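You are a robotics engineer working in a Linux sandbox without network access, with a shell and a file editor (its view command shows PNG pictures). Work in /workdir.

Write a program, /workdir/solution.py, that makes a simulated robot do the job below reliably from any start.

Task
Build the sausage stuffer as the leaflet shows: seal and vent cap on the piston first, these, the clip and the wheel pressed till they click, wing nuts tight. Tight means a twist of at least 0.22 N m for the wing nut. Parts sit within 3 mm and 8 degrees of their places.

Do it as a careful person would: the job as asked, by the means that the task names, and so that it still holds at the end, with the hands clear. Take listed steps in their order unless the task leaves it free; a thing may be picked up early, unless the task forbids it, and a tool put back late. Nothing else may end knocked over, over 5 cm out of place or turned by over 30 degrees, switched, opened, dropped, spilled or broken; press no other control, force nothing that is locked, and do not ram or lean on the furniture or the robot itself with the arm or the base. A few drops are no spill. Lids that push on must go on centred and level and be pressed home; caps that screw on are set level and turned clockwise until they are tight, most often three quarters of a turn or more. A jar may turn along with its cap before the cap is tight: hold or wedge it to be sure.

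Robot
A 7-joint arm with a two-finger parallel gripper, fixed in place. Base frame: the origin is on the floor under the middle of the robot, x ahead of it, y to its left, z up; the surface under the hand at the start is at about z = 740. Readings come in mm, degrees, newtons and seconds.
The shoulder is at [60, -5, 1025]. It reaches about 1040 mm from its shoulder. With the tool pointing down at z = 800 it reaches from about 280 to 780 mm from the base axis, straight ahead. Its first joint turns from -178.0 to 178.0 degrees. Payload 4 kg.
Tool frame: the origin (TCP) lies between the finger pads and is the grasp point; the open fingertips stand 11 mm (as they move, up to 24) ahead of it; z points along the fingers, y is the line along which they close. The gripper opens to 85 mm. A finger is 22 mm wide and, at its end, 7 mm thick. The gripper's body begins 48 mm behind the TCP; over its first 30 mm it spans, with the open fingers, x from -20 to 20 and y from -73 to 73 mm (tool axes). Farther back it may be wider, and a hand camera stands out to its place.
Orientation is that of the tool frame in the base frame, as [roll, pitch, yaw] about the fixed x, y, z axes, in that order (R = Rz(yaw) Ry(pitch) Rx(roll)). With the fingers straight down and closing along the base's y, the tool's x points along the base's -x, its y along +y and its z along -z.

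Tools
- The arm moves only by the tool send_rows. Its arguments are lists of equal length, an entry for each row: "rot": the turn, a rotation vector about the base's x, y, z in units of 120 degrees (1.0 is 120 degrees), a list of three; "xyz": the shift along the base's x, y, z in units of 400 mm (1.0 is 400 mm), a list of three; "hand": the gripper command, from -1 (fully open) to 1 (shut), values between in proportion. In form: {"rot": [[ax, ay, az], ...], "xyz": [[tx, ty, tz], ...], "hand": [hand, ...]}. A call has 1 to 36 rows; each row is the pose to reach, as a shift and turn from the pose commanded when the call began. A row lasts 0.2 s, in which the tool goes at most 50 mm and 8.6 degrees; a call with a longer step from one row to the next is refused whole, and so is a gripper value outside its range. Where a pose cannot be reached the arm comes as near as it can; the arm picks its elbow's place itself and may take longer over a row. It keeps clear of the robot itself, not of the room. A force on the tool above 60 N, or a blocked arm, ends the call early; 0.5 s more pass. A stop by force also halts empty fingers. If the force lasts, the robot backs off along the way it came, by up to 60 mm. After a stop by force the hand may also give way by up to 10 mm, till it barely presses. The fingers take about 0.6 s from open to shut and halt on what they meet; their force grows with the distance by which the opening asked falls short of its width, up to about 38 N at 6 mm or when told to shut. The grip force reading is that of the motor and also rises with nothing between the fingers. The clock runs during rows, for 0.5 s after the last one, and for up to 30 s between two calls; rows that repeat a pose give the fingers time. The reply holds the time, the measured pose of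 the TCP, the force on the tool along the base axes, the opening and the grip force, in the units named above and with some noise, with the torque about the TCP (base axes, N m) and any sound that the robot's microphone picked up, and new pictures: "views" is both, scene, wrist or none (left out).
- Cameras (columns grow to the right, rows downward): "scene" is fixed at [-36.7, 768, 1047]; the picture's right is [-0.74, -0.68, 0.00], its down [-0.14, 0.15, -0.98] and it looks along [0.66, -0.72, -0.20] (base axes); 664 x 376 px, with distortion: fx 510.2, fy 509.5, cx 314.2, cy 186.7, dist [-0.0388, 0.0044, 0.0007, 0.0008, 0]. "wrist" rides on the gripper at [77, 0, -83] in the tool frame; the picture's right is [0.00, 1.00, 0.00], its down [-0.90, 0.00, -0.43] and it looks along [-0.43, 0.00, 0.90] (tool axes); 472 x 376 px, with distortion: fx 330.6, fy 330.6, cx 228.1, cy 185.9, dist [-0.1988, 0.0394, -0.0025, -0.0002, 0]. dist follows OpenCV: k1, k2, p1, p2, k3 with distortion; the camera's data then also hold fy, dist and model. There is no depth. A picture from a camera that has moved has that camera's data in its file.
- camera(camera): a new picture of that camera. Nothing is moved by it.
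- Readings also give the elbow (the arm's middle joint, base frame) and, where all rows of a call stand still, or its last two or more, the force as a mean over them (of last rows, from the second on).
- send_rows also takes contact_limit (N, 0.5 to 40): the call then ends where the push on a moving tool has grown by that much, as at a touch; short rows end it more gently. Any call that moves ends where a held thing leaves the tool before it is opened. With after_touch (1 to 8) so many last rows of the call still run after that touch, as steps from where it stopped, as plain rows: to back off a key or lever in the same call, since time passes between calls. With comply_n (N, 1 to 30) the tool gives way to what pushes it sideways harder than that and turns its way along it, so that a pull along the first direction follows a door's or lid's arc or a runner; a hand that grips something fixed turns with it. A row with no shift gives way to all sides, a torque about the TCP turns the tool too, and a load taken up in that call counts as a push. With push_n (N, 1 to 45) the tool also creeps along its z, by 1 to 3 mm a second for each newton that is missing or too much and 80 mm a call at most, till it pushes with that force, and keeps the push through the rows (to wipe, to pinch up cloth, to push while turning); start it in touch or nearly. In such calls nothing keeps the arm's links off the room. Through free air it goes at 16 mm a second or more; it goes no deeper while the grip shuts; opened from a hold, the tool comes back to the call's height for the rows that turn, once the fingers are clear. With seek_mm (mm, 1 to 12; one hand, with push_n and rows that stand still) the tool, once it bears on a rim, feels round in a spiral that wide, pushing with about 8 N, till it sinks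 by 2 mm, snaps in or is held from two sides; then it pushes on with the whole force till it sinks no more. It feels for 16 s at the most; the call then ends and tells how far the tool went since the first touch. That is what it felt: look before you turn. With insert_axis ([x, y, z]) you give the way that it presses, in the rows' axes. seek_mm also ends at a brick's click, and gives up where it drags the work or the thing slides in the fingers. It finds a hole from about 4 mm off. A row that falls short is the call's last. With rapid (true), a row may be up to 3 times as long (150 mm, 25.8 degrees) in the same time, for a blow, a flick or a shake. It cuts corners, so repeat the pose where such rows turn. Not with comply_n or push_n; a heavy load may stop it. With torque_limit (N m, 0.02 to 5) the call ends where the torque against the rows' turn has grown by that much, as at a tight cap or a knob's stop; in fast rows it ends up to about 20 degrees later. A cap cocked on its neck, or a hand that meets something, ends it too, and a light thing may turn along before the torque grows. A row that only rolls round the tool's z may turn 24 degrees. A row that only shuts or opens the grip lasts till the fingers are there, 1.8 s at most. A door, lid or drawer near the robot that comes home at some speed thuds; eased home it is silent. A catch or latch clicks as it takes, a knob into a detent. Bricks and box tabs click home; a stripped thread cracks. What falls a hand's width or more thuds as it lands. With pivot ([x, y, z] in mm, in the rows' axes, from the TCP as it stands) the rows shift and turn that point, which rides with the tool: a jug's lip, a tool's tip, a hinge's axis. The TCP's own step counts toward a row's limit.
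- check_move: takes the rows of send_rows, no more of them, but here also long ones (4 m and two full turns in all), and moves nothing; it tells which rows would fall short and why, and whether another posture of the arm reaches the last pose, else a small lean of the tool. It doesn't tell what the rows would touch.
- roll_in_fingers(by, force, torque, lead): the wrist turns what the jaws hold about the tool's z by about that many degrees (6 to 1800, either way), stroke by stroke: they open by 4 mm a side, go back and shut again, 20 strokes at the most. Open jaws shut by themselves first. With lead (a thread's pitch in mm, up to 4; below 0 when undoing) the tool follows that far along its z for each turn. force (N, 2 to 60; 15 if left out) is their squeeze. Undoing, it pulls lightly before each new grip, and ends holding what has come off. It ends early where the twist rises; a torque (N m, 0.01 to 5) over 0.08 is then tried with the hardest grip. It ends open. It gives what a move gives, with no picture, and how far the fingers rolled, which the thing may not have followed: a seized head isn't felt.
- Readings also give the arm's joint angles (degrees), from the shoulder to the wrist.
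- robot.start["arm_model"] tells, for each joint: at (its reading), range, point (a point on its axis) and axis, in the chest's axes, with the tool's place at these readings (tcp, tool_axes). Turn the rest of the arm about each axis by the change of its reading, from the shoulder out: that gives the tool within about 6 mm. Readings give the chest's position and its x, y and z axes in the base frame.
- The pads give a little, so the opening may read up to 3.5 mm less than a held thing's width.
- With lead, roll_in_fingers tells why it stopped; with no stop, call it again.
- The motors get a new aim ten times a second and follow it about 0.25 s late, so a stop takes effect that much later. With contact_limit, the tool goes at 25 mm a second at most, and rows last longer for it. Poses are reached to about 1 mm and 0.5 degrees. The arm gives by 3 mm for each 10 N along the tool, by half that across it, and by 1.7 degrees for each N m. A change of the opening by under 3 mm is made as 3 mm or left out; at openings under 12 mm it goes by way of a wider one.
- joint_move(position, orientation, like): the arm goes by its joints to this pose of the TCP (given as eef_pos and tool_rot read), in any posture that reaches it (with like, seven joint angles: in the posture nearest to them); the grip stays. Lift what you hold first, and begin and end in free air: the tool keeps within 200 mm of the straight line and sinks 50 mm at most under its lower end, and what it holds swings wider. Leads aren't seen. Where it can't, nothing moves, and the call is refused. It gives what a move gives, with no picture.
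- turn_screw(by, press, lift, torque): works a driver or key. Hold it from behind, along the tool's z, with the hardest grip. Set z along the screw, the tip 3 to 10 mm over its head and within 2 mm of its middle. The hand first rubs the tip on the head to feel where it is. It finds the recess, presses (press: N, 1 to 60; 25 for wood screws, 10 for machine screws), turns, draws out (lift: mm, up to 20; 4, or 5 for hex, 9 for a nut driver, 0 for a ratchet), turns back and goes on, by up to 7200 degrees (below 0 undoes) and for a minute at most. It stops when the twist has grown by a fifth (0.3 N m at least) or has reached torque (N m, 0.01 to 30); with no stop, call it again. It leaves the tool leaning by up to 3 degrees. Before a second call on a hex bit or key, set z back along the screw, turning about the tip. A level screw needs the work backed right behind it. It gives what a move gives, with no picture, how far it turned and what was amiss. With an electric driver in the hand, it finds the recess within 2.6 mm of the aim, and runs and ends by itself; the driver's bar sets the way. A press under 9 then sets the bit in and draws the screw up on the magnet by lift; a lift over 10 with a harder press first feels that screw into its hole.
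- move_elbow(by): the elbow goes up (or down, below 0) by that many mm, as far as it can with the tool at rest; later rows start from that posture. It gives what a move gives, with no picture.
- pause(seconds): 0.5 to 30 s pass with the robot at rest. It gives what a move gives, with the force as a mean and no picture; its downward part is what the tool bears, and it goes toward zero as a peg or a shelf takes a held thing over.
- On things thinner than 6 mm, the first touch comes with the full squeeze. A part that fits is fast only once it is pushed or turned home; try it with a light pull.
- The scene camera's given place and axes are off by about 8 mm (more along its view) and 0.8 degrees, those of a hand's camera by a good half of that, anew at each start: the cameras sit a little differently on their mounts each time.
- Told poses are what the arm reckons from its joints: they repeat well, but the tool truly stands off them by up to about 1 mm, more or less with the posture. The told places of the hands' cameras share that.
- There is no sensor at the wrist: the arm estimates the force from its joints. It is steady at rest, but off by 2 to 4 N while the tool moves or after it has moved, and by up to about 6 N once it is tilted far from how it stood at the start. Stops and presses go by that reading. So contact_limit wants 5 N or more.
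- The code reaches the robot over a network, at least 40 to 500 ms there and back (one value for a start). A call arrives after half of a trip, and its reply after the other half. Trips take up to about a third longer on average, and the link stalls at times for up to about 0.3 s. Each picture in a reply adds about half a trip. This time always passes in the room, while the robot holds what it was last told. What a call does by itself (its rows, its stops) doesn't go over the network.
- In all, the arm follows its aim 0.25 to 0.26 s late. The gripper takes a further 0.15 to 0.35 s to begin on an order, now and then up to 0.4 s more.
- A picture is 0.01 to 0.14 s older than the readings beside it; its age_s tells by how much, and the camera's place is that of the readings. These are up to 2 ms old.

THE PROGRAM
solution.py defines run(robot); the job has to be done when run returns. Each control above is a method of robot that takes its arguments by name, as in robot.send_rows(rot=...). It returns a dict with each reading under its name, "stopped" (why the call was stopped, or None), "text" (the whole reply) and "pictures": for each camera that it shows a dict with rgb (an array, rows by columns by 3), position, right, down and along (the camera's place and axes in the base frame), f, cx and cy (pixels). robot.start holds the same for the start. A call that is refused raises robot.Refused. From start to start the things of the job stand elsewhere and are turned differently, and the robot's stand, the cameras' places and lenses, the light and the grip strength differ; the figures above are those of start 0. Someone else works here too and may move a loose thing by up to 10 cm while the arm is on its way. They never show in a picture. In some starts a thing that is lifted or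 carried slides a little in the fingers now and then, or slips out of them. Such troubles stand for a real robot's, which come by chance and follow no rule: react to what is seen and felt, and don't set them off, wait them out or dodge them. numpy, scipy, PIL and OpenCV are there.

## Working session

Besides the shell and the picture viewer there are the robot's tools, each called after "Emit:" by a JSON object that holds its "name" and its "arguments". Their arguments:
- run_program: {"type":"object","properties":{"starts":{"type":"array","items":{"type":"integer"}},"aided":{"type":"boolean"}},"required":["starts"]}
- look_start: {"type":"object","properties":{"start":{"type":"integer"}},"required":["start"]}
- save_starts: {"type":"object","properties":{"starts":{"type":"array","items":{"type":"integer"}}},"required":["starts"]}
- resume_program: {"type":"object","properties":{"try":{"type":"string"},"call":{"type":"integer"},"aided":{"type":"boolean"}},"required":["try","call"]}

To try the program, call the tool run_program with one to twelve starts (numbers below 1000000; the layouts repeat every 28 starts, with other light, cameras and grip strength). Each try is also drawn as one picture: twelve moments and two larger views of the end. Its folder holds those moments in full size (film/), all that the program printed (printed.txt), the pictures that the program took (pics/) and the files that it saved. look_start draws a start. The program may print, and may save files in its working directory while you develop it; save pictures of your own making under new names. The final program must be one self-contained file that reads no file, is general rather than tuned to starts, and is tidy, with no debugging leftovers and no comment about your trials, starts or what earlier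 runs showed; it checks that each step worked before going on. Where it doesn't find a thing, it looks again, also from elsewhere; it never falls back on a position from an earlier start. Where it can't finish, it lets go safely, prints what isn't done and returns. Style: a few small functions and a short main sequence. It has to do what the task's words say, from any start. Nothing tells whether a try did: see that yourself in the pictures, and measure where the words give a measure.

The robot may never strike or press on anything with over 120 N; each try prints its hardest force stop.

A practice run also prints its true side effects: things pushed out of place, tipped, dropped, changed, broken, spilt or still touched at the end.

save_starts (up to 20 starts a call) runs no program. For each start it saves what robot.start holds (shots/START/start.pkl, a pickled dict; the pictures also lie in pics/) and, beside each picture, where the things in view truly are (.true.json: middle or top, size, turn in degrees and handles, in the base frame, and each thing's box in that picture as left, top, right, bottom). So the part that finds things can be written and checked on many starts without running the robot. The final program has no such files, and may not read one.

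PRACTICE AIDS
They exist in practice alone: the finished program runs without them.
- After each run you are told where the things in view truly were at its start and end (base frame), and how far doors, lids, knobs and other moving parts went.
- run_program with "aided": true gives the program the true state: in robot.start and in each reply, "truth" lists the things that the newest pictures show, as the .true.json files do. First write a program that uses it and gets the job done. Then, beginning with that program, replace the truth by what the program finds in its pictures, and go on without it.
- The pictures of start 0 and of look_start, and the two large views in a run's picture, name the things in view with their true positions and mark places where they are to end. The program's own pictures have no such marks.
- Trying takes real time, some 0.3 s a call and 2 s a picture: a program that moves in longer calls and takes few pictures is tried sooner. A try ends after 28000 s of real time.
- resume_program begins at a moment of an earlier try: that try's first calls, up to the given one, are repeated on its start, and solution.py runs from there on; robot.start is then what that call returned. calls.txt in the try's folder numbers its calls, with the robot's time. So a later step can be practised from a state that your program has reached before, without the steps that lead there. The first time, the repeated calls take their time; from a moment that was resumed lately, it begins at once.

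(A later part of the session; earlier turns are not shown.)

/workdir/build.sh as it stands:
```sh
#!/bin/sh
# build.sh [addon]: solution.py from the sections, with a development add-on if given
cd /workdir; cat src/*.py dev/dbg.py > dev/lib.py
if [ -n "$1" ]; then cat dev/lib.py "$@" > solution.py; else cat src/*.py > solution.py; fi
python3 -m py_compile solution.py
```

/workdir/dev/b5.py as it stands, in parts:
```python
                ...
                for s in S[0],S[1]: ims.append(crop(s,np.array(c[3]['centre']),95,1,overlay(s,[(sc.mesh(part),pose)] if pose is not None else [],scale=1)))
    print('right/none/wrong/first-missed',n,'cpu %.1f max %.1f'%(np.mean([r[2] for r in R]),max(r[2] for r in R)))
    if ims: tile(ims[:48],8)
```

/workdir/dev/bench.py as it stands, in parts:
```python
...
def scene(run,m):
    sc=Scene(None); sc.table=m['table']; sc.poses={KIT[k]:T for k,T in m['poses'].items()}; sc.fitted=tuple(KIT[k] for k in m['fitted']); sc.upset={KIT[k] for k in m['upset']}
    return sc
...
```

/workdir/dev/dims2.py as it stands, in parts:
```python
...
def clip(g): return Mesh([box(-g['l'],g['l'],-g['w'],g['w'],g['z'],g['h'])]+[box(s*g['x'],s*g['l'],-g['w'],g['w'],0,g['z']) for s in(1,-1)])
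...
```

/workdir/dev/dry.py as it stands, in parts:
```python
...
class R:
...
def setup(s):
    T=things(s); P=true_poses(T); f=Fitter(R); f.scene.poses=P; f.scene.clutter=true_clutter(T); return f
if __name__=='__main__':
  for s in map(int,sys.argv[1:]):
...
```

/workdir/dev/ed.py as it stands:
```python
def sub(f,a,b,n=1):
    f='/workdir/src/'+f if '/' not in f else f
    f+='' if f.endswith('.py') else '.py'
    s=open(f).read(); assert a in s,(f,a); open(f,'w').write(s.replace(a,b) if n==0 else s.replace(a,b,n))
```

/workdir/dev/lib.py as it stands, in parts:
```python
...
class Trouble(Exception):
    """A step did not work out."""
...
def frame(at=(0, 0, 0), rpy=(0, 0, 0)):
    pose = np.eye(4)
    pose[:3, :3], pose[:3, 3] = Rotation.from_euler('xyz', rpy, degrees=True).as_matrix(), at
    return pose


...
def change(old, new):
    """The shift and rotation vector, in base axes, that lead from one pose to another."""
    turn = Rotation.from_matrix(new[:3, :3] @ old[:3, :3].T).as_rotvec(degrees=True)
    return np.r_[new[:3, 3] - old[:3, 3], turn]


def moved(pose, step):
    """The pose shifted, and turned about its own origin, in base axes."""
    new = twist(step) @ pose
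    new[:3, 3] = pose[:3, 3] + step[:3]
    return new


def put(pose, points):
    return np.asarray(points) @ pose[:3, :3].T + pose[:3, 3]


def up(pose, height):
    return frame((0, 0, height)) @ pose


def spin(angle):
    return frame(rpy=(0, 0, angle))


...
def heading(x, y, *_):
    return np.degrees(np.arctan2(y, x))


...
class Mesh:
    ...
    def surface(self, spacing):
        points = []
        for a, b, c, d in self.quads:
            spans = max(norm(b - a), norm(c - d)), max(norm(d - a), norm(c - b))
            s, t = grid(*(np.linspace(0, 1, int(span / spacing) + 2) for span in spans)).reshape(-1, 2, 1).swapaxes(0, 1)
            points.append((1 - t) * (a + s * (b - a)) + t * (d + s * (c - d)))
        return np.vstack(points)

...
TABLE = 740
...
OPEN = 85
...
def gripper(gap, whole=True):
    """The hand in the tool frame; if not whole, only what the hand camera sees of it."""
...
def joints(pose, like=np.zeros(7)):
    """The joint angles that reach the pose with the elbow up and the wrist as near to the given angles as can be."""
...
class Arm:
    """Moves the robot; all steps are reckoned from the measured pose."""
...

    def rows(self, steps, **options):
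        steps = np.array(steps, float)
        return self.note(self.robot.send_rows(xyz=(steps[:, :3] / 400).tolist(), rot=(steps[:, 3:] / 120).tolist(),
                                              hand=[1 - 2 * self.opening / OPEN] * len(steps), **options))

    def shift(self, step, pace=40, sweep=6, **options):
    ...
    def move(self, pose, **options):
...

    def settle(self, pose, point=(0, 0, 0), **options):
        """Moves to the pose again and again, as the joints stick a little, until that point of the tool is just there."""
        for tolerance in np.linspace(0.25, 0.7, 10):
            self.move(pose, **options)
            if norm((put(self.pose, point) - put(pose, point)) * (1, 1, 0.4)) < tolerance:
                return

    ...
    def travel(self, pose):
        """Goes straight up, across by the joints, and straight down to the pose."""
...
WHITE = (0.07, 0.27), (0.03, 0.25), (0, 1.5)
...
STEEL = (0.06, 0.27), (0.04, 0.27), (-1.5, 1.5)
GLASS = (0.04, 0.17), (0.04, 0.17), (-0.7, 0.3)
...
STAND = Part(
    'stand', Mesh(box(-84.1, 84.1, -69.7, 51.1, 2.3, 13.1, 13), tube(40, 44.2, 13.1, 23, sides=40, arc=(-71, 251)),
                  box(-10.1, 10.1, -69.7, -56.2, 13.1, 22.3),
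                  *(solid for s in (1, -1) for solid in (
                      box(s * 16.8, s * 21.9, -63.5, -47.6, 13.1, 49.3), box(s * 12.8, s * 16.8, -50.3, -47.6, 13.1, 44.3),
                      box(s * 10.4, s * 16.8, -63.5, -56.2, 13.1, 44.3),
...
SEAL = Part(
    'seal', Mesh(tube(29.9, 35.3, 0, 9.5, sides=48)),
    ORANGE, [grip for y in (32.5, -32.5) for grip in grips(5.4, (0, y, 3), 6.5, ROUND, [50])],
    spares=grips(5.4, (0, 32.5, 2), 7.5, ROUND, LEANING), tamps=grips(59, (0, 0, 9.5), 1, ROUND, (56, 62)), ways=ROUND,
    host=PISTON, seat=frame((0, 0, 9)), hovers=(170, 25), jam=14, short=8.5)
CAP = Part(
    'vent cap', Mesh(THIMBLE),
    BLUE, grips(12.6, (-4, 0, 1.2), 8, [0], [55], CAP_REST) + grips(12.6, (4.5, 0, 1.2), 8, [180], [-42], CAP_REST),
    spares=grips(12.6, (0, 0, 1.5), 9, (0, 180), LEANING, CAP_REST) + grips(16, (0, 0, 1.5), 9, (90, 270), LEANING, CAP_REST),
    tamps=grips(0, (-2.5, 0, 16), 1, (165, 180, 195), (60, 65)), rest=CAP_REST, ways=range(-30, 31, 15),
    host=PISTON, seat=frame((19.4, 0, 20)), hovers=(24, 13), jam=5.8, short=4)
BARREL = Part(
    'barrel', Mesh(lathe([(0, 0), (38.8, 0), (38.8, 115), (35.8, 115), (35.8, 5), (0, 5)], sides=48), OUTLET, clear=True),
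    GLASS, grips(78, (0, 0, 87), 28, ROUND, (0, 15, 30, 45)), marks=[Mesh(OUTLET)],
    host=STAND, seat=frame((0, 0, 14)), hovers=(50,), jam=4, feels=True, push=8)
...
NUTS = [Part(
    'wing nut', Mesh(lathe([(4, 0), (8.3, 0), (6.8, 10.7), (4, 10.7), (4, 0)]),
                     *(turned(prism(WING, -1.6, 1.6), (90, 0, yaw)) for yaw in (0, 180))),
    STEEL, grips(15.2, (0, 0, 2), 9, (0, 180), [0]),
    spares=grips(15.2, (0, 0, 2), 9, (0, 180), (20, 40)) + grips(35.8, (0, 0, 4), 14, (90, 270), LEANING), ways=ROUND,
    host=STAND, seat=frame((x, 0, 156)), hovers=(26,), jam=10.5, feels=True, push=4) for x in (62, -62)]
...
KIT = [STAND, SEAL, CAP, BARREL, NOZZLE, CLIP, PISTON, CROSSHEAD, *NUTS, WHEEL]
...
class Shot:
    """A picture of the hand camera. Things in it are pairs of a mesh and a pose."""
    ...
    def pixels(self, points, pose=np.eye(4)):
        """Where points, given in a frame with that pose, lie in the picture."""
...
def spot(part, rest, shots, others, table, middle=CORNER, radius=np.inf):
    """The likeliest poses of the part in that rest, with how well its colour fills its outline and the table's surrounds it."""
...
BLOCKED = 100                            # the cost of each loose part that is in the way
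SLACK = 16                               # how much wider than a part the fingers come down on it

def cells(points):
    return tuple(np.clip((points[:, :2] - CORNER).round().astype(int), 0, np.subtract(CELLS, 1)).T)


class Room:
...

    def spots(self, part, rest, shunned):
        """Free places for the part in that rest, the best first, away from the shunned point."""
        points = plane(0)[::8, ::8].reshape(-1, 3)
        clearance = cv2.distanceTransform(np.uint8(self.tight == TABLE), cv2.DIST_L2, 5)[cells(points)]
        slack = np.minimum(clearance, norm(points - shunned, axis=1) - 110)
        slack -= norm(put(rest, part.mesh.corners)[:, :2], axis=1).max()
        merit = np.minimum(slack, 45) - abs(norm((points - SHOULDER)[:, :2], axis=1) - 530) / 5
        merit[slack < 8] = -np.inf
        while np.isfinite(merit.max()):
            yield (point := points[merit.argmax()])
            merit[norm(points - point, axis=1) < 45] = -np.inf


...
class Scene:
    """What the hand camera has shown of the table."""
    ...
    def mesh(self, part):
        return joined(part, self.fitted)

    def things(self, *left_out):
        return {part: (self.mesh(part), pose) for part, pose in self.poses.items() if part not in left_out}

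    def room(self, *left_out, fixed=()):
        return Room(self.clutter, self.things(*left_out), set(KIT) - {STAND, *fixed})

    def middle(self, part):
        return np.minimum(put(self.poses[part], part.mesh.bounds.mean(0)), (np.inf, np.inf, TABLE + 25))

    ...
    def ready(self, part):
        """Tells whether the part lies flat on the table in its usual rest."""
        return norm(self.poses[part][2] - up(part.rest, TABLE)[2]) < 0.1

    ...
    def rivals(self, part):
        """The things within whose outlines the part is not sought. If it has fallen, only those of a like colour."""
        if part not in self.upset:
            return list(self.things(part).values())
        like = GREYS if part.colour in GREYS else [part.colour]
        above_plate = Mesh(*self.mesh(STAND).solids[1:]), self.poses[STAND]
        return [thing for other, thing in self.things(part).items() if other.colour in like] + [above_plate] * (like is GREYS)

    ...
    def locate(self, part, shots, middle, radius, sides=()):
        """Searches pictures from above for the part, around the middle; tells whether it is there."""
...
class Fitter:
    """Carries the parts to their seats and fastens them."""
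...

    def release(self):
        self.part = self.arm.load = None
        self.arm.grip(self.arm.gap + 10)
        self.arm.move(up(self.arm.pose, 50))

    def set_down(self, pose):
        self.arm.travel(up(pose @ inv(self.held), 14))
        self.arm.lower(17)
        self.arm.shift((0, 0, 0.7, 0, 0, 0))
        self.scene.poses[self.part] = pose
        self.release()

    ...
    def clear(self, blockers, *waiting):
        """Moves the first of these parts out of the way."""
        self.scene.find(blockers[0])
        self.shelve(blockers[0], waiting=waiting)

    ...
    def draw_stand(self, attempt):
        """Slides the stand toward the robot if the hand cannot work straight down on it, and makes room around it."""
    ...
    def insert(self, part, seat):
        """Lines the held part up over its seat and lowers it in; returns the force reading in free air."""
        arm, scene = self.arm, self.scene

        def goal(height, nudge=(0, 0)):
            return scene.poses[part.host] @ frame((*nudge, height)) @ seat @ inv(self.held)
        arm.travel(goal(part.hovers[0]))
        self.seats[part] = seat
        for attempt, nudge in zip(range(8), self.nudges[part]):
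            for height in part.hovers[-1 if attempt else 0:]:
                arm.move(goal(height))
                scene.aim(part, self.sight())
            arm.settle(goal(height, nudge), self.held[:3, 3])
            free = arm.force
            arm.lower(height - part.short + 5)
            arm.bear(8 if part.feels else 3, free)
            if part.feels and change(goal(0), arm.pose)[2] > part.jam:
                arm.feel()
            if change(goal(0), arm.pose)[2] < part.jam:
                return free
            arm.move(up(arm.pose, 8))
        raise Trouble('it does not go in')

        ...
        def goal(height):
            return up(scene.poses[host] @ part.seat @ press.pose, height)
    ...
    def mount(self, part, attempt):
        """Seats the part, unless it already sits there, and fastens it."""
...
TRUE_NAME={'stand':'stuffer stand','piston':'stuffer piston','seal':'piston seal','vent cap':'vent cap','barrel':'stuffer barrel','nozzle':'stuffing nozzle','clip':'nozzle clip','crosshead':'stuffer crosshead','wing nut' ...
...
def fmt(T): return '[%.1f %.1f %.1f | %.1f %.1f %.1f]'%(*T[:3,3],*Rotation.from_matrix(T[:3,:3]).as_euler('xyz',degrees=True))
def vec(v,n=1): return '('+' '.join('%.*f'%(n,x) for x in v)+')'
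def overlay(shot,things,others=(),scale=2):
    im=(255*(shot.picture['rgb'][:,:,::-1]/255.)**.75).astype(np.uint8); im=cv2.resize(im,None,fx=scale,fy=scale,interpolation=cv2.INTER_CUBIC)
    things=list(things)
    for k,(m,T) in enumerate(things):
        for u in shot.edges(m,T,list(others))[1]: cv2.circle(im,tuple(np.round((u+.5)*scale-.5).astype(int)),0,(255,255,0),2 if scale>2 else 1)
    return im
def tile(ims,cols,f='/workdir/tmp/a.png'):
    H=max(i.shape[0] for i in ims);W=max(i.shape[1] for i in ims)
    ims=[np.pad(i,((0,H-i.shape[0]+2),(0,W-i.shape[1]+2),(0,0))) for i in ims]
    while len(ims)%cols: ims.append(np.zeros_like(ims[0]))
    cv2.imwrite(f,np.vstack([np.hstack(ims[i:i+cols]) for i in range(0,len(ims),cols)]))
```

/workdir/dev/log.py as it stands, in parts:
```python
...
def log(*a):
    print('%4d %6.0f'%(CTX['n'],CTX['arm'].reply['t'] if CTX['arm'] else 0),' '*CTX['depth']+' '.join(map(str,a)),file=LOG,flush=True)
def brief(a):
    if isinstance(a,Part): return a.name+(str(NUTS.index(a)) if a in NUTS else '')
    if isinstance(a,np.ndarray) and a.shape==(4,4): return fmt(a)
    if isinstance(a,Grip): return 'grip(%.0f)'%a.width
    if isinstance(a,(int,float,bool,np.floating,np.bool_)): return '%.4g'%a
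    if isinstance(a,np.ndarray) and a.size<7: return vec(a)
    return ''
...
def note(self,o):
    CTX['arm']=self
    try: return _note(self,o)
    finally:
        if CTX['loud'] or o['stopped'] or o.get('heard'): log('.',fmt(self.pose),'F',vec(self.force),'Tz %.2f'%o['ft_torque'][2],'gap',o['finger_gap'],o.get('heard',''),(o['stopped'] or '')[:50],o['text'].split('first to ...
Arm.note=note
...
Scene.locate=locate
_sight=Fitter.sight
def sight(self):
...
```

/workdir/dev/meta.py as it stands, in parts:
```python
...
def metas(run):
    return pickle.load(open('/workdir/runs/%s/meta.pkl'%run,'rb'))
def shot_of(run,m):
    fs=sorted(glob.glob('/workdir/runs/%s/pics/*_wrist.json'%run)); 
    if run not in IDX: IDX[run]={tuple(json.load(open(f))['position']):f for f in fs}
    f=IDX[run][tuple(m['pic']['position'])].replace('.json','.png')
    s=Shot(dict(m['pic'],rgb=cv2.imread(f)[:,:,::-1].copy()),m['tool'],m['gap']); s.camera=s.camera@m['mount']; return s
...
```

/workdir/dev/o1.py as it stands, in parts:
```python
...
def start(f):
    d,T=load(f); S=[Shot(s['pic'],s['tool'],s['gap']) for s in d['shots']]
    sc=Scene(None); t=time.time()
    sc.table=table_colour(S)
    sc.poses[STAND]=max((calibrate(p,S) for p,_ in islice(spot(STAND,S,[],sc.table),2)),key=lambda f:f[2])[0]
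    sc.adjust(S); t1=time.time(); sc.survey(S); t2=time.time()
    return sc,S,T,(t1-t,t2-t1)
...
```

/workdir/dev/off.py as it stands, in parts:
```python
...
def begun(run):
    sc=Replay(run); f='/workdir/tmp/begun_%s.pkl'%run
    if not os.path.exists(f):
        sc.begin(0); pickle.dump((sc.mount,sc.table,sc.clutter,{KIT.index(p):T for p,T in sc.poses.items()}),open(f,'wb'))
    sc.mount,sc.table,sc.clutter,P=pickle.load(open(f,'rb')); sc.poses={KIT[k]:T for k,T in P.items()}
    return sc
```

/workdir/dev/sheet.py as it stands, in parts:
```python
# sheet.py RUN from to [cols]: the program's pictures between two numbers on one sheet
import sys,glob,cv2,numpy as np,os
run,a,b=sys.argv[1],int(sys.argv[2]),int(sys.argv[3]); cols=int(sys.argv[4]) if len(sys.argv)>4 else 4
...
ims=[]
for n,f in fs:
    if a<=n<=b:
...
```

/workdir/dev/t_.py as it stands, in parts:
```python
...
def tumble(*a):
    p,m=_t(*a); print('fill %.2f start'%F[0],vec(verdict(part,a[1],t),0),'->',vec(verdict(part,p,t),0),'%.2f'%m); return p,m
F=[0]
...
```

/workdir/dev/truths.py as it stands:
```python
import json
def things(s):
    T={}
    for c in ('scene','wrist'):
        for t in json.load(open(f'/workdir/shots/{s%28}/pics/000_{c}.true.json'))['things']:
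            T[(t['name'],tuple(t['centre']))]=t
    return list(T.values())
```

```bash
cd /workdir; cp -r src old/src_057b; cat > dev/e_.py <<'E'
from ed import sub
sub('b_robot','''    def rows(self, steps, **options):
        steps = np.array(steps, float)
        return self.note(self.robot.send_rows(xyz=(steps[:, :3] / 400).tolist(), rot=(steps[:, 3:] / 120).tolist(),
                                              hand=[1 - 2 * self.opening / OPEN] * len(steps), **options))
''','''    def order(self, steps):
        steps, grip = np.array(steps, float), 1 - 2 * self.opening / OPEN
        return dict(xyz=(steps[:, :3] / 400).tolist(), rot=(steps[:, 3:] / 120).tolist(), hand=[grip] * len(steps))

    def rows(self, steps, **options):
        return self.note(self.robot.send_rows(**self.order(steps), **options))

    def reaches(self, poses):
        """Tells whether the arm could go through these poses."""
        return 'would fall short' not in self.robot.check_move(**self.order([change(self.pose, pose) for pose in poses]))
''')
sub('b_robot','''    def settle(self''','''    def follow(self, poses):
        """Goes through poses that lie a row apart."""
        for done in range(0, len(poses), 34):
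            self.move(poses[done])
            if self.rows([change(self.pose, pose) for pose in poses[done:done + 35]]):
                raise Trouble('the hand met something')

    def settle(self''')
sub('f_plan','''    def spots(self''','''    def skim(self, corners, start, turn, points):
        """Poses, a row apart, that lead from the start by way of the corners, making that turn
        and keeping the points, which ride with the tool, just above all things."""
        marks = np.r_[0, np.cumsum(norm(np.diff(corners, axis=0), axis=1))]
        shares = np.linspace(0, 1, int(max(marks[-1] / 20, norm(turn) / 5)) + 2)
        shifts = np.transpose([np.interp(shares * marks[-1], marks, axis) for axis in (corners - corners[0]).T])
        poses = [moved(start, np.r_[shift, 0, turn * share]) for shift, share in zip(shifts, shares)]
        lifts = [(self.wide[cells(at)] - at[:, 2]).max() + HEADROOM for at in (put(pose, points) for pose in poses)]
        apart = abs(np.subtract.outer(*[np.arange(len(poses))] * 2))
        return [up(*pair) for pair in zip(poses, (lifts - 25 * (apart - 1).clip(0)).max(1))]

    def routes(self, start, goal, fingers, load):
        """Ways to carry the load (points in the tool frame) to the goal; first those that keep low and off the table's edge."""
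        step, inland = change(start, goal), cv2.distanceTransform(np.uint8(self.wide >= TABLE), cv2.DIST_L2, 5)
        corners = start[:2, 3] + np.outer((0, 0.5, 1), step[:2])
        aside = np.outer((0, 1, 0), spin(heading(*step))[:2, 1])
        turns = [step[3:]] + [step[3:] * (1 - 360 / norm(step[3:]))] * bool(norm(step[3:]) > 45)

        def risk(poses):
            loads = (put(pose, load) for pose in poses)
            return sum(at[:, 2].min() - TABLE + 40 + 3 * max(0, 60 - inland[cells(at)].min()) for at in loads)
        return sorted((self.skim(corners + aside * detour, start, turn, np.vstack([fingers, load]))
                       for turn in turns for detour in range(-280, 281, 70)), key=risk)

    def spots(self''')
sub('f_plan','''SLACK = 16 ''','''HEADROOM = 20                            # how far above other things a part is carried
SLACK = 16 ''')
sub('h_fitter','''    def release(self):''','''    def carry(self, goal, drop):
        """Takes the held part to the goal, from which it is to go down by the drop: low, so that it cannot fall far."""
        arm, load = self.arm, put(self.held, self.scene.mesh(self.part).surface(6))
        for way in self.scene.room(self.part).routes(arm.pose, goal, gripper(round(arm.gap)).surface(6), load):
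            if arm.reaches([*way[::len(way) // 33 + 1], way[-1], goal, up(goal, -drop)]):
                arm.follow(way)
                return arm.move(goal)
        arm.travel(goal)

    def release(self):''')
sub('h_fitter','self.arm.travel(up(pose @ inv(self.held), 14))','self.carry(up(pose @ inv(self.held), 14), 14)')
sub('h_fitter','arm.travel(goal(part.hovers[0]))','self.carry(goal(part.hovers[0]), part.hovers[0] - part.short)')
sub('/workdir/dev/log.py','_sight=Fitter.sight','''_carry=Fitter.carry; _reaches=Arm.reaches
def reaches(self,poses):
    r=_reaches(self,poses); CTX['checks']+=1; CTX['way']=poses if r else None; return r
Arm.reaches=reaches
def carry(self,goal,drop):
    CTX['checks']=0; a=self.arm; p0,q0=a.pose,a.angles; load=put(self.held,self.scene.mesh(self.part).surface(6)); name=brief(self.part)
    try: _carry(self,goal,drop)
    finally:
        w=CTX.get('way')
        log('CARRY',name,'checks',CTX['checks'],'from',fmt(p0),'to',fmt(goal),'q',vec(q0,0),vec(a.angles,0),'elbow',a.reply['elbow'][2],
            'h '+vec([put(p,load)[:,2].min()-TABLE for p in w[::2]],0) if w else 'HIGH')
Fitter.carry=carry
_sight=Fitter.sight''')
E
cd dev; python3 e_.py; cd ..; ./build.sh; cat > dev/dry2.py <<'E'
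# the carries of the dry run: how many are feasible by the model, how high they go
from dry import *
LIM=np.array([150,110,160])
def reaches(self,poses):
    q=self.angles
    for T in poses:
        r=joints(T,q)
        if (abs(r[4:])>(172,115,172)).any() or not 5<r[3]<143 or abs(r-q)[4:].max()>150: return False
        q=r
    S['way']=poses; S['q']=q; return True
Arm.reaches=reaches
def follow(self,poses): self.pose=poses[-1]
Arm.follow=follow
S={}; ALL=[]
_c=Fitter.carry
def carry(self,goal,drop):
    S['way']=None; load=put(self.held,self.scene.mesh(self.part).surface(6)); t=time.process_time(); p0=self.arm.pose; q0=self.arm.angles; _c(self,goal,drop)
    h=[put(p,load)[:,2].min()-TABLE for p in S['way']] if S['way'] else None
    ALL.append((self.part.name,h,time.process_time()-t,fmt(p0),fmt(goal),vec(q0,0),vec(joints(goal),0)))
Fitter.carry=carry
def one(s):
    f=setup(s); P=f.scene.poses; ALL.clear(); f.scene.find=lambda p:None
    try:
        for part in KIT[1:]:
            if part is BARREL: f.draw_stand(0)
            if part not in P or part.host not in P: continue
            f.mount(part,0)
    except Trouble as e: print(s,e)
    return list(ALL)
if __name__=='__main__':
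    from multiprocessing import Pool
    cv2.setNumThreads(1); Arm.torque=0; R.start['ft_torque']=[0,0,0]
    A=sum(Pool(2).map(one,range(28),1),[])
    for n in dict.fromkeys(a[0] for a in A):
        B=[a for a in A if a[0]==n]; H=[a[1] for a in B if a[1]]
        print(n,len(B),'high',len(B)-len(H),'mean h %.0f'%np.mean([np.mean(h[:-2]) for h in H]),'share>70: %.2f'%np.mean([np.mean(np.array(h[:-2])>70) for h in H]),'cpu %.1f'%np.mean([a[2] for a in B]))
    for a in [a for a in A if not a[1]][:25]: print(a[0],*a[3:])
E
cd dev; export OMP_NUM_THREADS=1 OPENBLAS_NUM_THREADS=1; time python3 dry2.py
```

```text
multiprocessing.pool.RemoteTraceback: 
"""
Traceback (most recent call last):
  File "/workdir/dev/dry2.py", line 27, in one
    f.mount(part,0)
    ~~~~~~~^^^^^^^^
  File "/workdir/dev/lib.py", line 1466, in mount
    self.fit(part)
    ~~~~~~~~^^^^^^
  File "/workdir/dev/lib.py", line 1384, in fit
    free = self.insert(part, self.fetch(part))
  File "/workdir/dev/lib.py", line 1368, in insert
    scene.aim(part, self.sight())
    ~~~~~~~~~^^^^^^^^^^^^^^^^^^^^
  File "/workdir/dev/lib.py", line 1103, in aim
    pose, match = align(mesh, self.poses[host], [shot], self.things(host).values(), (3, 3, 0, 0, 0, 3 if host.marks else 0.5))
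                  ~~~~~^^^^^^^^^^^^^^^^^^^^^^^^^^^^^^^^^^^^^^^^^^^^^^^^^^^^^^^^^^^^^^^^^^^^^^^^^^^^^^^^^^^^^^^^^^^^^^^^^^^^^^^
  File "/workdir/dev/lib.py", line 691, in align
    shots = [shot for shot in shots if shot.shows(shot.pixels(mesh.corners, pose)).any()]
                                       ^^^^^^^^^^
AttributeError: 'NoneType' object has no attribute 'shows'
"""

The above exception was the direct cause of the following exception:

Traceback (most recent call last):
  File "/workdir/dev/dry2.py", line 33, in <module>
    A=sum(Pool(2).map(one,range(28),1),[])
          ~~~~~~~~~~~^^^^^^^^^^^^^^^^^
AttributeError: 'NoneType' object has no attribute 'shows'

real	0m6.104s
user	0m10.879s
sys	0m0.255s
```

```bash
cd /workdir/dev; sed -i 's/^S={}; ALL=\[\]/S={}; ALL=[]; Scene.aim=lambda *a:None; R.start["ft_torque"]=[0,0,0]/' dry2.py; export OMP_NUM_THREADS=1 OPENBLAS_NUM_THREADS=1; time python3 dry2.py 2>&1 | tail -45
```

```text
seal 28 high 0 mean h 101 share>70: 0.48 cpu 0.3
vent cap 40 high 13 mean h 46 share>70: 0.15 cpu 0.4
barrel 49 high 0 mean h 67 share>70: 0.27 cpu 0.6
nozzle 28 high 0 mean h 75 share>70: 0.42 cpu 0.1
clip 31 high 0 mean h 66 share>70: 0.37 cpu 0.2
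piston 37 high 0 mean h 85 share>70: 0.42 cpu 0.5
crosshead 30 high 0 mean h 95 share>70: 0.48 cpu 0.4
wing nut 61 high 1 mean h 86 share>70: 0.47 cpu 0.3
wheel 29 high 1 mean h 108 share>70: 0.57 cpu 0.3
vent cap [281.1 476.0 766.4 | 180.0 42.0 180.0] [613.9 3.0 804.9 | 180.0 -48.0 25.0] (88 53 0 101 65 48 37) (-15 45 0 124 48 -40 -11)
vent cap [353.1 39.1 766.4 | 180.0 42.0 -85.0] [273.2 -458.0 804.9 | 180.0 -48.0 -30.0] (-28 48 0 125 -50 47 -9) (-88 45 0 127 65 -44 -10)
vent cap [445.8 6.8 766.4 | 180.0 42.0 114.0] [492.0 -255.2 804.9 | 180.0 -48.0 -60.0] (33 48 0 123 72 44 12) (-10 44 0 131 -54 -45 5)
vent cap [502.0 -279.1 766.4 | 180.0 42.0 90.0] [623.3 129.7 804.9 | 180.0 -48.0 31.0] (-9 51 0 106 75 43 33) (2 46 0 122 36 -38 -10)
vent cap [298.0 461.1 764.0 | 180.0 -55.0 105.0] [505.6 122.6 807.4 | 180.0 35.0 100.0] (35 57 0 119 72 -54 -4) (36 48 0 93 36 61 40)
vent cap [348.3 66.0 766.4 | 180.0 42.0 18.0] [492.0 -255.2 804.9 | 180.0 -48.0 -60.0] (15 55 0 95 2 72 2) (-10 44 0 131 -54 -45 5)
vent cap [765.1 64.5 766.9 | 180.0 -40.0 53.0] [209.9 501.0 780.9 | 180.0 -40.0 60.0] (-9 62 0 73 -60 41 108) (81 44 0 129 -25 -33 5)
vent cap [453.6 382.6 766.4 | 180.0 42.0 -35.0] [681.2 51.5 804.9 | 180.0 -48.0 16.0] (25 65 0 65 -37 77 -43) (-2 47 0 116 25 -32 -10)
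wing nut [728.0 173.9 767.4 | 180.0 -40.0 97.0] [431.0 -367.9 781.4 | 180.0 -40.0 -30.0] (-2 75 0 39 -41 77 113) (-54 44 0 128 28 -33 -6)
vent cap [530.1 98.9 766.4 | 180.0 42.0 -45.0] [565.3 165.1 804.9 | 180.0 -48.0 39.0] (-4 65 0 66 -26 84 -30) (4 45 0 130 39 -43 -5)
vent cap [358.9 313.1 766.4 | 180.0 42.0 -86.0] [545.4 151.6 804.9 | -180.0 -48.0 46.0] (19 47 0 129 -100 41 -6) (-2 45 0 130 53 -44 -6)
vent cap [300.5 464.8 766.4 | 180.0 42.0 -60.0] [647.1 -16.5 804.9 | 180.0 -48.0 16.0] (40 51 0 107 -75 43 -33) (-12 46 0 121 36 -37 -11)
wheel [761.4 -100.7 771.5 | 180.0 -45.0 53.0] [289.8 471.8 785.5 | 180.0 -45.0 45.0] (-26 67 0 62 -56 57 114) (77 46 0 130 -34 -41 3)
vent cap [300.5 464.8 766.4 | 180.0 42.0 -60.0] [613.1 84.7 804.9 | 180.0 -48.0 31.0] (40 51 0 107 -75 43 -33) (-5 45 0 124 44 -40 -10)
vent cap [498.0 -277.1 764.0 | 180.0 -55.0 -75.0] [574.9 83.4 807.4 | 180.0 35.0 -121.0] (-5 57 0 119 -73 -54 5) (-9 42 0 110 -70 35 -50)
real	1m37.158s
user	3m3.119s
sys	0m1.669s
```

```bash
cd /workdir/dev; cat bench4.py | head -50; cat > b8.py <<'E'
# b8.py: colour fill of upright parts at their true places, for several colour ranges
from bench4 import *
import lib, off, warnings; warnings.filterwarnings('ignore')
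from multiprocessing import Pool
def coloured(self, colour, table):
    r, g, b = np.moveaxis(np.log((cv2.GaussianBlur(self.image, (0, 0), 0.7) + 6) / (table + 6)), -1, 0)
    return np.all([(low < tone) & (tone < high) for tone, (low, high) in zip((r - g, b - g, g, r + b - 2 * g), colour)], 0)
Shot.coloured=coloured
V={'wing nut':[STEEL,((.02,.27),(.04,.27),(-1.5,1.5),(.12,1)),((0,.27),(.04,.27),(-1.5,1.5),(.10,1)),((0,.27),(.04,.3),(-1.5,1.5),(.14,1))],
   'nozzle':[WHITE,((.02,.27),(.03,.25),(0,1.5),(.12,1)),((0,.27),(.03,.27),(0,1.5),(.10,1)),((0,.27),(.03,.27),(0,1.5),(.14,1))]}
V['piston']=V['nozzle']
def one(run):
    out=[]
    for m in metas(run)[14::2]:
        if m['gap']<84 or not m['truth']: continue
        sc=scene(run,m); s=None
        for part,T in sc.poses.items():
            if part.name not in V or not sc.ready(part): continue
            c=[t for t in m['truth'] if t['name']==TRUE_NAME[part.name] and norm(put(T,part.mesh.bounds.mean(0))-t['centre'])<8]
            if not c: continue
            s=s or shot_of(run,m); mid=sc.middle(part); u=s.pixels(mid)
            if norm(u-(236,170))>110 or norm(s.camera[:3,3]-mid)>450 or s.camera[2,2]>-.8: continue
            fs=[]
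            for col in V[part.name]:
                part.colour=col; fs.append(next(spot(part,part.rest,[s],sc.rivals(part),sc.table,mid,60))[1])
            out.append((part.name,fs,run,m['n']))
    return out
if __name__=='__main__':
    cv2.setNumThreads(1)
    runs=[f.split('/')[-2] for f in sorted(glob.glob('/workdir/runs/0[345][3569]_*/meta.pkl')) if f.split('/')[-2][:3] in('039','045','056')]
    A=sum(Pool(2).map(one,runs,1),[])
    for n in V:
        F=np.array([a[1] for a in A if a[0]==n]); print(n,len(F)); print(np.quantile(F,(0,.02,.1,.5),axis=0).round(2))
    sc=off.begun('057_start126'); nut=NUTS[0]
    for n in 589,593,600,603,615:
        s=off.load(sc.run,n,sc.mount); fs=[]
        for col in V['wing nut']: nut.colour=col; fs.append(next(spot(nut,nut.rest,[s],[],sc.table,np.array([583,92]),60))[1])
        print(n,vec(fs,2))
E
export OMP_NUM_THREADS=1 OPENBLAS_NUM_THREADS=1; time python3 b8.py
```

```text
# four-view searches from the logged runs
from bench import *
import re
def sets():
    out=[]
    for f in sorted(glob.glob('/workdir/runs/0[4-9]*/log.txt')+glob.glob('/workdir/runs/039*/log.txt')):
        run=f.split('/')[-2]
        if not os.path.exists(f.replace('log.txt','meta.pkl')): continue
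        L=[l for l in open(f).read().split('\n') if not l[12:].strip().startswith(('.','REFUSED'))]; M=None; seen=set()
        for l,l2 in zip(L,L[1:]):
            if 'locate' in l and 'est-true' in l and 'locate' in l2 and l2.split()[3]==l.split()[3]:
                M=M or metas(run); ns=[m['n'] for m in M]; i,j=ns.index(int(l.split()[0])),ns.index(int(l2.split()[0]))
                if j!=i+3: continue
                name=re.search(r'locate ([a-z ]+\d?) ',l).group(1).strip(); part=NUTS[int(name[-1])] if 'nut' in name else [p for p in KIT if p.name==name][0]
                v=list(map(float,re.search(r'\[(.*?)\]',l).group(1).replace('|','').split())); first=frame(v[:3],v[3:]); c=put(first,part.mesh.bounds.mean(0))
                ts=[t for t in M[i]['truth'] if t['name']==TRUE_NAME[part.name]]
                if not ts or part is STAND: continue
                t=min(ts,key=lambda t:norm(c-t['centre'])); key=(name,tuple(np.round(np.array(t['centre'])/5)),t['tilt'])
                if key in seen: continue
                seen.add(key); out.append((run,i,KIT.index(part),t,first))
    return out
def odd(part,t):
    return min(abs(np.degrees(np.arccos(r[2,2]))-t['tilt'])+abs(put(r,part.mesh.bounds.mean(0))[2]+TABLE-t['centre'][2]) for r in [*rests(part).values()])
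if __name__=='__main__':
    S=sets(); pickle.dump(S,open('/workdir/tmp/sets4.pkl','wb')); print(len(S))
    for q,(run,i,k,t,first) in enumerate(S):
        if odd(KIT[k],t)>5: print(q,run,i,KIT[k].name,vec(t['centre'],0),t['tilt'],'odd %.0f'%odd(KIT[k],t),vec(judge(KIT[k],first,t),0))
wing nut 138
[[0.12 0.12 0.12 0.12]
 [0.38 0.37 0.38 0.35]
 [0.61 0.61 0.62 0.58]
 [0.71 0.72 0.76 0.68]]
nozzle 58
[[0.16 0.16 0.16 0.15]
 [0.47 0.47 0.47 0.47]
 [0.59 0.59 0.59 0.59]
 [0.74 0.74 0.74 0.74]]
piston 446
[[0.01 0.01 0.01 0.01]
 [0.43 0.43 0.43 0.43]
 [0.66 0.66 0.66 0.66]
 [0.72 0.72 0.72 0.72]]
589 (0.24 0.62 0.66 0.57)
593 (0.28 0.73 0.78 0.65)
600 (0.22 0.68 0.74 0.59)
603 (0.32 0.61 0.65 0.53)
615 (0.33 0.64 0.68 0.59)
real	1m0.984s
user	1m51.980s
sys	0m1.301s
```

```bash
cd /workdir; cat > dev/e_.py <<'E'
from ed import sub
sub('c_parts','''# Colours are ranges of redness, blueness and brightness, as logarithms relative to the table's.''',
'''# Colours are ranges of redness, blueness, brightness and (for some) purpleness, as logarithms relative to the table's.''')
sub('c_parts','WHITE = (0.07, 0.27), (0.03, 0.25), (0, 1.5)','WHITE = (0, 0.27), (0.03, 0.27), (0, 1.5), (0.1, 1)')
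sub('c_parts','STEEL = (0.06, 0.27), (0.04, 0.27), (-1.5, 1.5)','STEEL = (0, 0.27), (0.04, 0.27), (-1.5, 1.5), (0.1, 1)')
sub('d_vision','''        return np.all([(low < tone) & (tone < high) for tone, (low, high) in zip((r - g, b - g, g), colour)], 0)
''','''        tones = r - g, b - g, g, r + b - 2 * g
        return np.all([(low < tone) & (tone < high) for tone, (low, high) in zip(tones, colour)], 0)
''')
sub('g_scene','''                if fill > (0.25 if part in self.upset else 0.4) and self.clutter[cells(pose[None, :2, 3])] >= TABLE:
                    yield pose, fill
        if part is STAND:
            yield self.poses[STAND], 0.6
''','''                if fill > (0.25 if part in self.upset else 0.4) and 0 <= self.clutter[cells(pose[None, :2, 3])] - TABLE < 150:
                    yield pose, fill
        if part in self.poses.keys() - (self.upset - {STAND}):
            yield self.poses[part], 0.6 if part is STAND else 0.45
''')
sub('g_scene','''                found.append((match + fill / (5 if upset else 1), pose))
''','''                doubt = sum(norm((put(pose, axis.mean(0)) - blank)[:2]) < 40 for blank in self.blanks) / 3
                found.append((match + fill / (5 if upset else 1) - doubt, pose))
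''')
sub('g_scene','''        self.upset = set()                                   # the parts that may have fallen over
''','''        self.upset, self.blanks = set(), []                  # the parts that may have fallen over; places visited in vain
''')
sub('g_scene','''                raise Trouble(f'the {part.name} is nowhere''','''                self.blanks += [self.middle(part)] if part in self.poses else []
                raise Trouble(f'the {part.name} is nowhere''')
sub('f_plan','(0, 40, 90))','(0, 40, 90, 200))')
E
cd dev; python3 e_.py; cd ..; ./build.sh; python3 dev/sheet.py 057_start127 400 490 6
```

```text
(no output)
```

View /tmp/sheet.jpg

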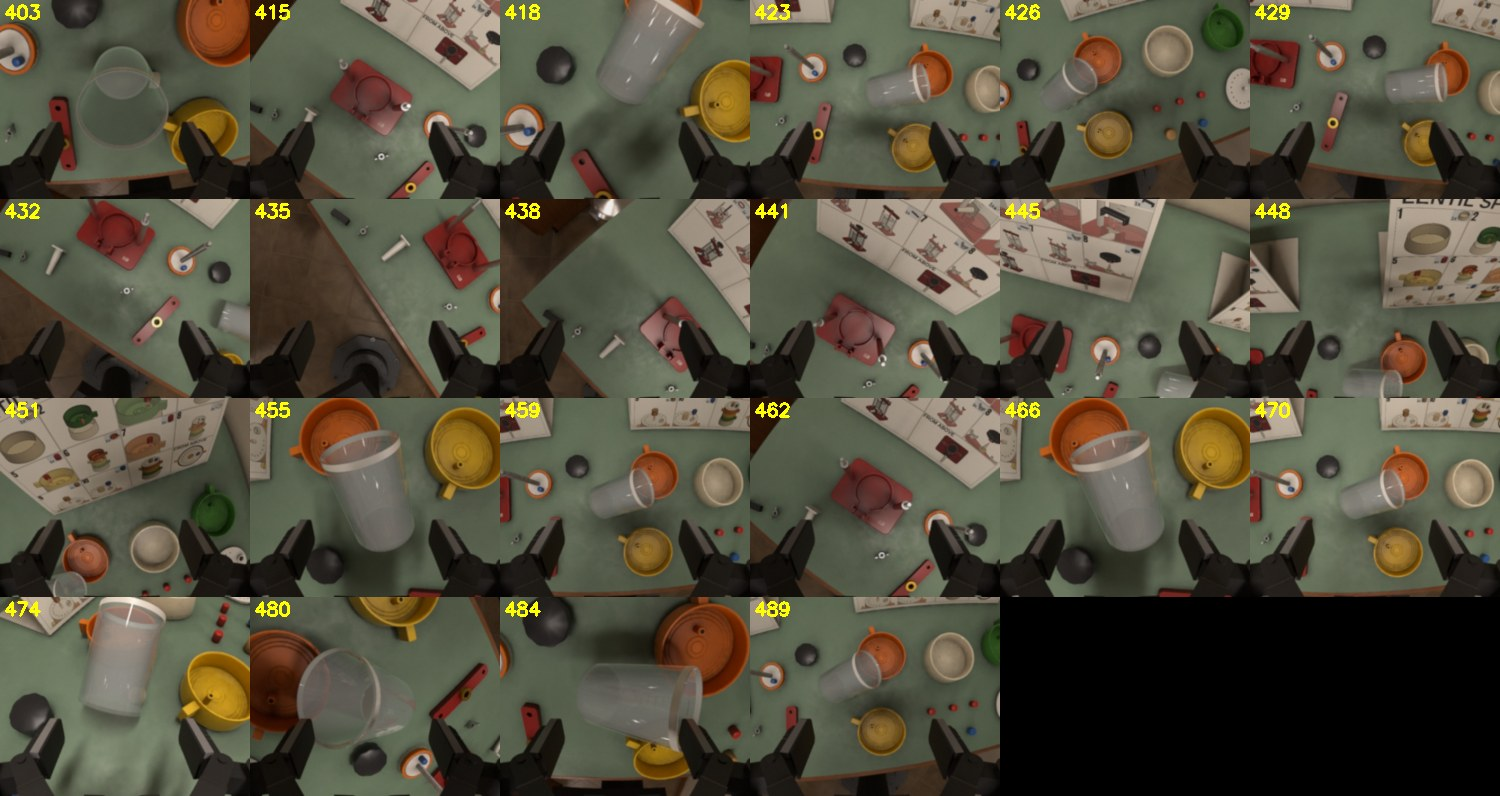

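```bash
cd /workdir; cat > dev/o5.py <<'E'
from off import *
import lib
sc=begun('057_start127'); sc.fitted=(SEAL,CAP); sc.poses.pop(SEAL); sc.poses.pop(CAP); sc.upset.add(BARREL); sc.poses[STAND]=frame((558,363,740),(0,0,-88))@frame((0,9,0))
S=[load(sc.run,n,sc.mount) for n in (470,474,480,484)]; mid=np.array([552,-19,765.])
_t=lib.tumble
def tumble(mesh,pose,*a):
    r=_t(mesh,pose,*a); print('  from',fmt(pose),'->',vec(put(r[0],mesh.bounds.mean(0)),0),'tilt %.0f'%np.degrees(np.arccos(r[0][2,2])),'m %.2f'%r[1]); R.append(r); return r
lib.tumble=tumble
_g=Scene.guesses
def g(*a):
    for p,f in _g(*a): print('fill %.2f'%f,end=''); yield p,f
Scene.guesses=g
for seed in 0,1:
    R=[]; np.random.seed(seed); print(sc.locate(BARREL,S[:1],mid,130,S[1:]))
best=max(R,key=lambda r:r[1])[0]
tile([overlay(s,[(BARREL.mesh,best)],scale=1) for s in S]+[np.uint8(s.coloured(GLASS,sc.table))[...,None].repeat(3,2)*255 for s in S],4)
E
cd dev; export OMP_NUM_THREADS=1 OPENBLAS_NUM_THREADS=1; python3 o5.py
```

```text
fill 0.63  from [547.3 17.7 740.0 | 0.0 0.0 60.0] -> (544 -4 806) tilt 9 m 0.13
fill 0.63  from [549.3 19.7 740.0 | 0.0 0.0 30.0] -> (556 -8 804) tilt 6 m 0.14
fill 0.63  from [552.0 20.5 740.0 | 0.0 0.0 0.0] -> (552 -9 799) tilt 5 m 0.14
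fill 0.63  from [554.7 19.7 740.0 | 0.0 0.0 -30.0] -> (544 -11 804) tilt 12 m 0.14
fill 0.63  from [552.0 9.5 740.0 | 0.0 0.0 180.0] -> (544 -1 802) tilt 11 m 0.14
fill 0.63  from [549.3 10.3 740.0 | 0.0 0.0 150.0] -> (558 -1 801) tilt 4 m 0.14
fill 0.63  from [547.3 12.3 740.0 | 0.0 0.0 120.0] -> (550 -2 804) tilt 11 m 0.16
fill 0.63  from [546.5 15.0 740.0 | 0.0 0.0 90.0] -> (557 -6 804) tilt 7 m 0.15
fill 0.46  from [554.9 -7.1 740.0 | 0.0 0.0 70.0] -> (565 -5 802) tilt 6 m 0.14
fill 0.45  from [541.9 31.9 740.0 | 0.0 0.0 -160.0] -> (545 10 804) tilt 22 m 0.15
fill 0.69  from [532.3 55.0 778.8 | 110.0 -90.0 0.0] -> (558 -10 800) tilt 55 m 0.32
fill 0.69  from [571.7 -53.0 778.8 | -70.0 -90.0 0.0] -> (543 8 781) tilt 99 m 0.13
fill 0.53  from [524.3 79.0 778.8 | 110.0 -90.0 0.0] -> (556 -8 794) tilt 70 m 0.18
fill 0.53  from [563.7 -29.0 778.8 | -70.0 -90.0 0.0] -> (536 10 791) tilt 84 m 0.10
fill 0.43  from [520.2 47.8 778.8 | 150.0 -90.0 0.0] -> (563 6 809) tilt 28 m 0.14
fill 0.68  from [542.0 1.0 855.0 | -180.0 0.0 -125.0] -> (564 -12 797) tilt 178 m 0.13
fill 0.68  from [542.5 3.0 855.0 | -180.0 0.0 -155.0] -> (553 -17 799) tilt 177 m 0.15
fill 0.68  from [544.0 4.5 855.0 | -180.0 0.0 175.0] -> (557 -7 797) tilt 178 m 0.11
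fill 0.68  from [546.0 5.0 855.0 | 180.0 0.0 145.0] -> (554 -20 796) tilt 177 m 0.17
fill 0.68  from [548.0 4.5 855.0 | 180.0 0.0 115.0] -> (554 -9 801) tilt 177 m 0.13
fill 0.68  from [549.5 3.0 855.0 | 180.0 0.0 85.0] -> (555 -2 792) tilt 169 m 0.14
fill 0.68  from [550.0 1.0 855.0 | 180.0 0.0 55.0] -> (552 0 798) tilt 175 m 0.12
fill 0.68  from [549.5 -1.0 855.0 | 180.0 0.0 25.0] -> (553 0 796) tilt 173 m 0.12
fill 0.68  from [548.0 -2.5 855.0 | 180.0 0.0 -5.0] -> (554 -10 798) tilt 175 m 0.14
fill 0.68  from [546.0 -3.0 855.0 | 180.0 0.0 -35.0] -> (554 -1 797) tilt 177 m 0.13
fill 0.68  from [544.0 -2.5 855.0 | 180.0 0.0 -65.0] -> (564 -2 801) tilt 175 m 0.13
fill 0.68  from [542.5 -1.0 855.0 | -180.0 0.0 -95.0] -> (565 -10 798) tilt 178 m 0.13
fill 0.40  from [536.0 19.5 855.0 | 180.0 0.0 -5.0] -> (556 -3 800) tilt 178 m 0.12
fill 0.36  from [546.6 -21.2 855.0 | 180.0 0.0 165.0] -> (558 -13 799) tilt 177 m 0.14
False
fill 0.63  from [547.3 17.7 740.0 | 0.0 0.0 60.0] -> (564 -5 803) tilt 5 m 0.12
fill 0.63  from [549.3 19.7 740.0 | 0.0 0.0 30.0] -> (554 -9 803) tilt 3 m 0.14
fill 0.63  from [552.0 20.5 740.0 | 0.0 0.0 0.0] -> (555 -8 800) tilt 6 m 0.12
fill 0.63  from [554.7 19.7 740.0 | 0.0 0.0 -30.0] -> (546 -10 803) tilt 11 m 0.15
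fill 0.63  from [552.0 9.5 740.0 | 0.0 0.0 180.0] -> (555 0 803) tilt 5 m 0.14
fill 0.63  from [549.3 10.3 740.0 | 0.0 0.0 150.0] -> (548 0 804) tilt 12 m 0.15
fill 0.63  from [547.3 12.3 740.0 | 0.0 0.0 120.0] -> (548 -3 801) tilt 9 m 0.16
fill 0.63  from [546.5 15.0 740.0 | 0.0 0.0 90.0] -> (560 -4 800) tilt 5 m 0.13
fill 0.46  from [554.9 -7.1 740.0 | 0.0 0.0 70.0] -> (550 -7 805) tilt 12 m 0.16
fill 0.45  from [541.9 31.9 740.0 | 0.0 0.0 -160.0] -> (543 2 806) tilt 10 m 0.14
fill 0.69  from [532.3 55.0 778.8 | 110.0 -90.0 0.0] -> (559 -15 804) tilt 54 m 0.40
fill 0.69  from [571.7 -53.0 778.8 | -70.0 -90.0 0.0] -> (549 -2 779) tilt 89 m 0.13
fill 0.53  from [524.3 79.0 778.8 | 110.0 -90.0 0.0] -> (558 -9 801) tilt 54 m 0.36
fill 0.53  from [563.7 -29.0 778.8 | -70.0 -90.0 0.0] -> (541 9 781) tilt 93 m 0.12
fill 0.43  from [520.2 47.8 778.8 | 150.0 -90.0 0.0] -> (556 8 805) tilt 19 m 0.12
fill 0.68  from [542.0 1.0 855.0 | -180.0 0.0 -125.0] -> (560 -5 798) tilt 177 m 0.14
fill 0.68  from [542.5 3.0 855.0 | -180.0 0.0 -155.0] -> (556 -12 795) tilt 177 m 0.15
fill 0.68  from [544.0 4.5 855.0 | -180.0 0.0 175.0] -> (557 -14 799) tilt 179 m 0.14
fill 0.68  from [546.0 5.0 855.0 | 180.0 0.0 145.0] -> (554 -7 801) tilt 174 m 0.14
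fill 0.68  from [548.0 4.5 855.0 | 180.0 0.0 115.0] -> (551 -7 798) tilt 175 m 0.14
fill 0.68  from [549.5 3.0 855.0 | 180.0 0.0 85.0] -> (556 -7 798) tilt 179 m 0.12
fill 0.68  from [550.0 1.0 855.0 | 180.0 0.0 55.0] -> (549 -4 797) tilt 178 m 0.14
fill 0.68  from [549.5 -1.0 855.0 | 180.0 0.0 25.0] -> (553 -3 797) tilt 179 m 0.13
fill 0.68  from [548.0 -2.5 855.0 | 180.0 0.0 -5.0] -> (561 -3 800) tilt 179 m 0.13
fill 0.68  from [546.0 -3.0 855.0 | 180.0 0.0 -35.0] -> (560 0 798) tilt 176 m 0.12
fill 0.68  from [544.0 -2.5 855.0 | 180.0 0.0 -65.0] -> (561 -14 796) tilt 175 m 0.18
fill 0.68  from [542.5 -1.0 855.0 | -180.0 0.0 -95.0] -> (563 -6 800) tilt 176 m 0.14
fill 0.40  from [536.0 19.5 855.0 | 180.0 0.0 -5.0] -> (554 -4 800) tilt 179 m 0.15
fill 0.36  from [546.6 -21.2 855.0 | 180.0 0.0 165.0] -> (552 -19 801) tilt 126 m 0.40
False
```

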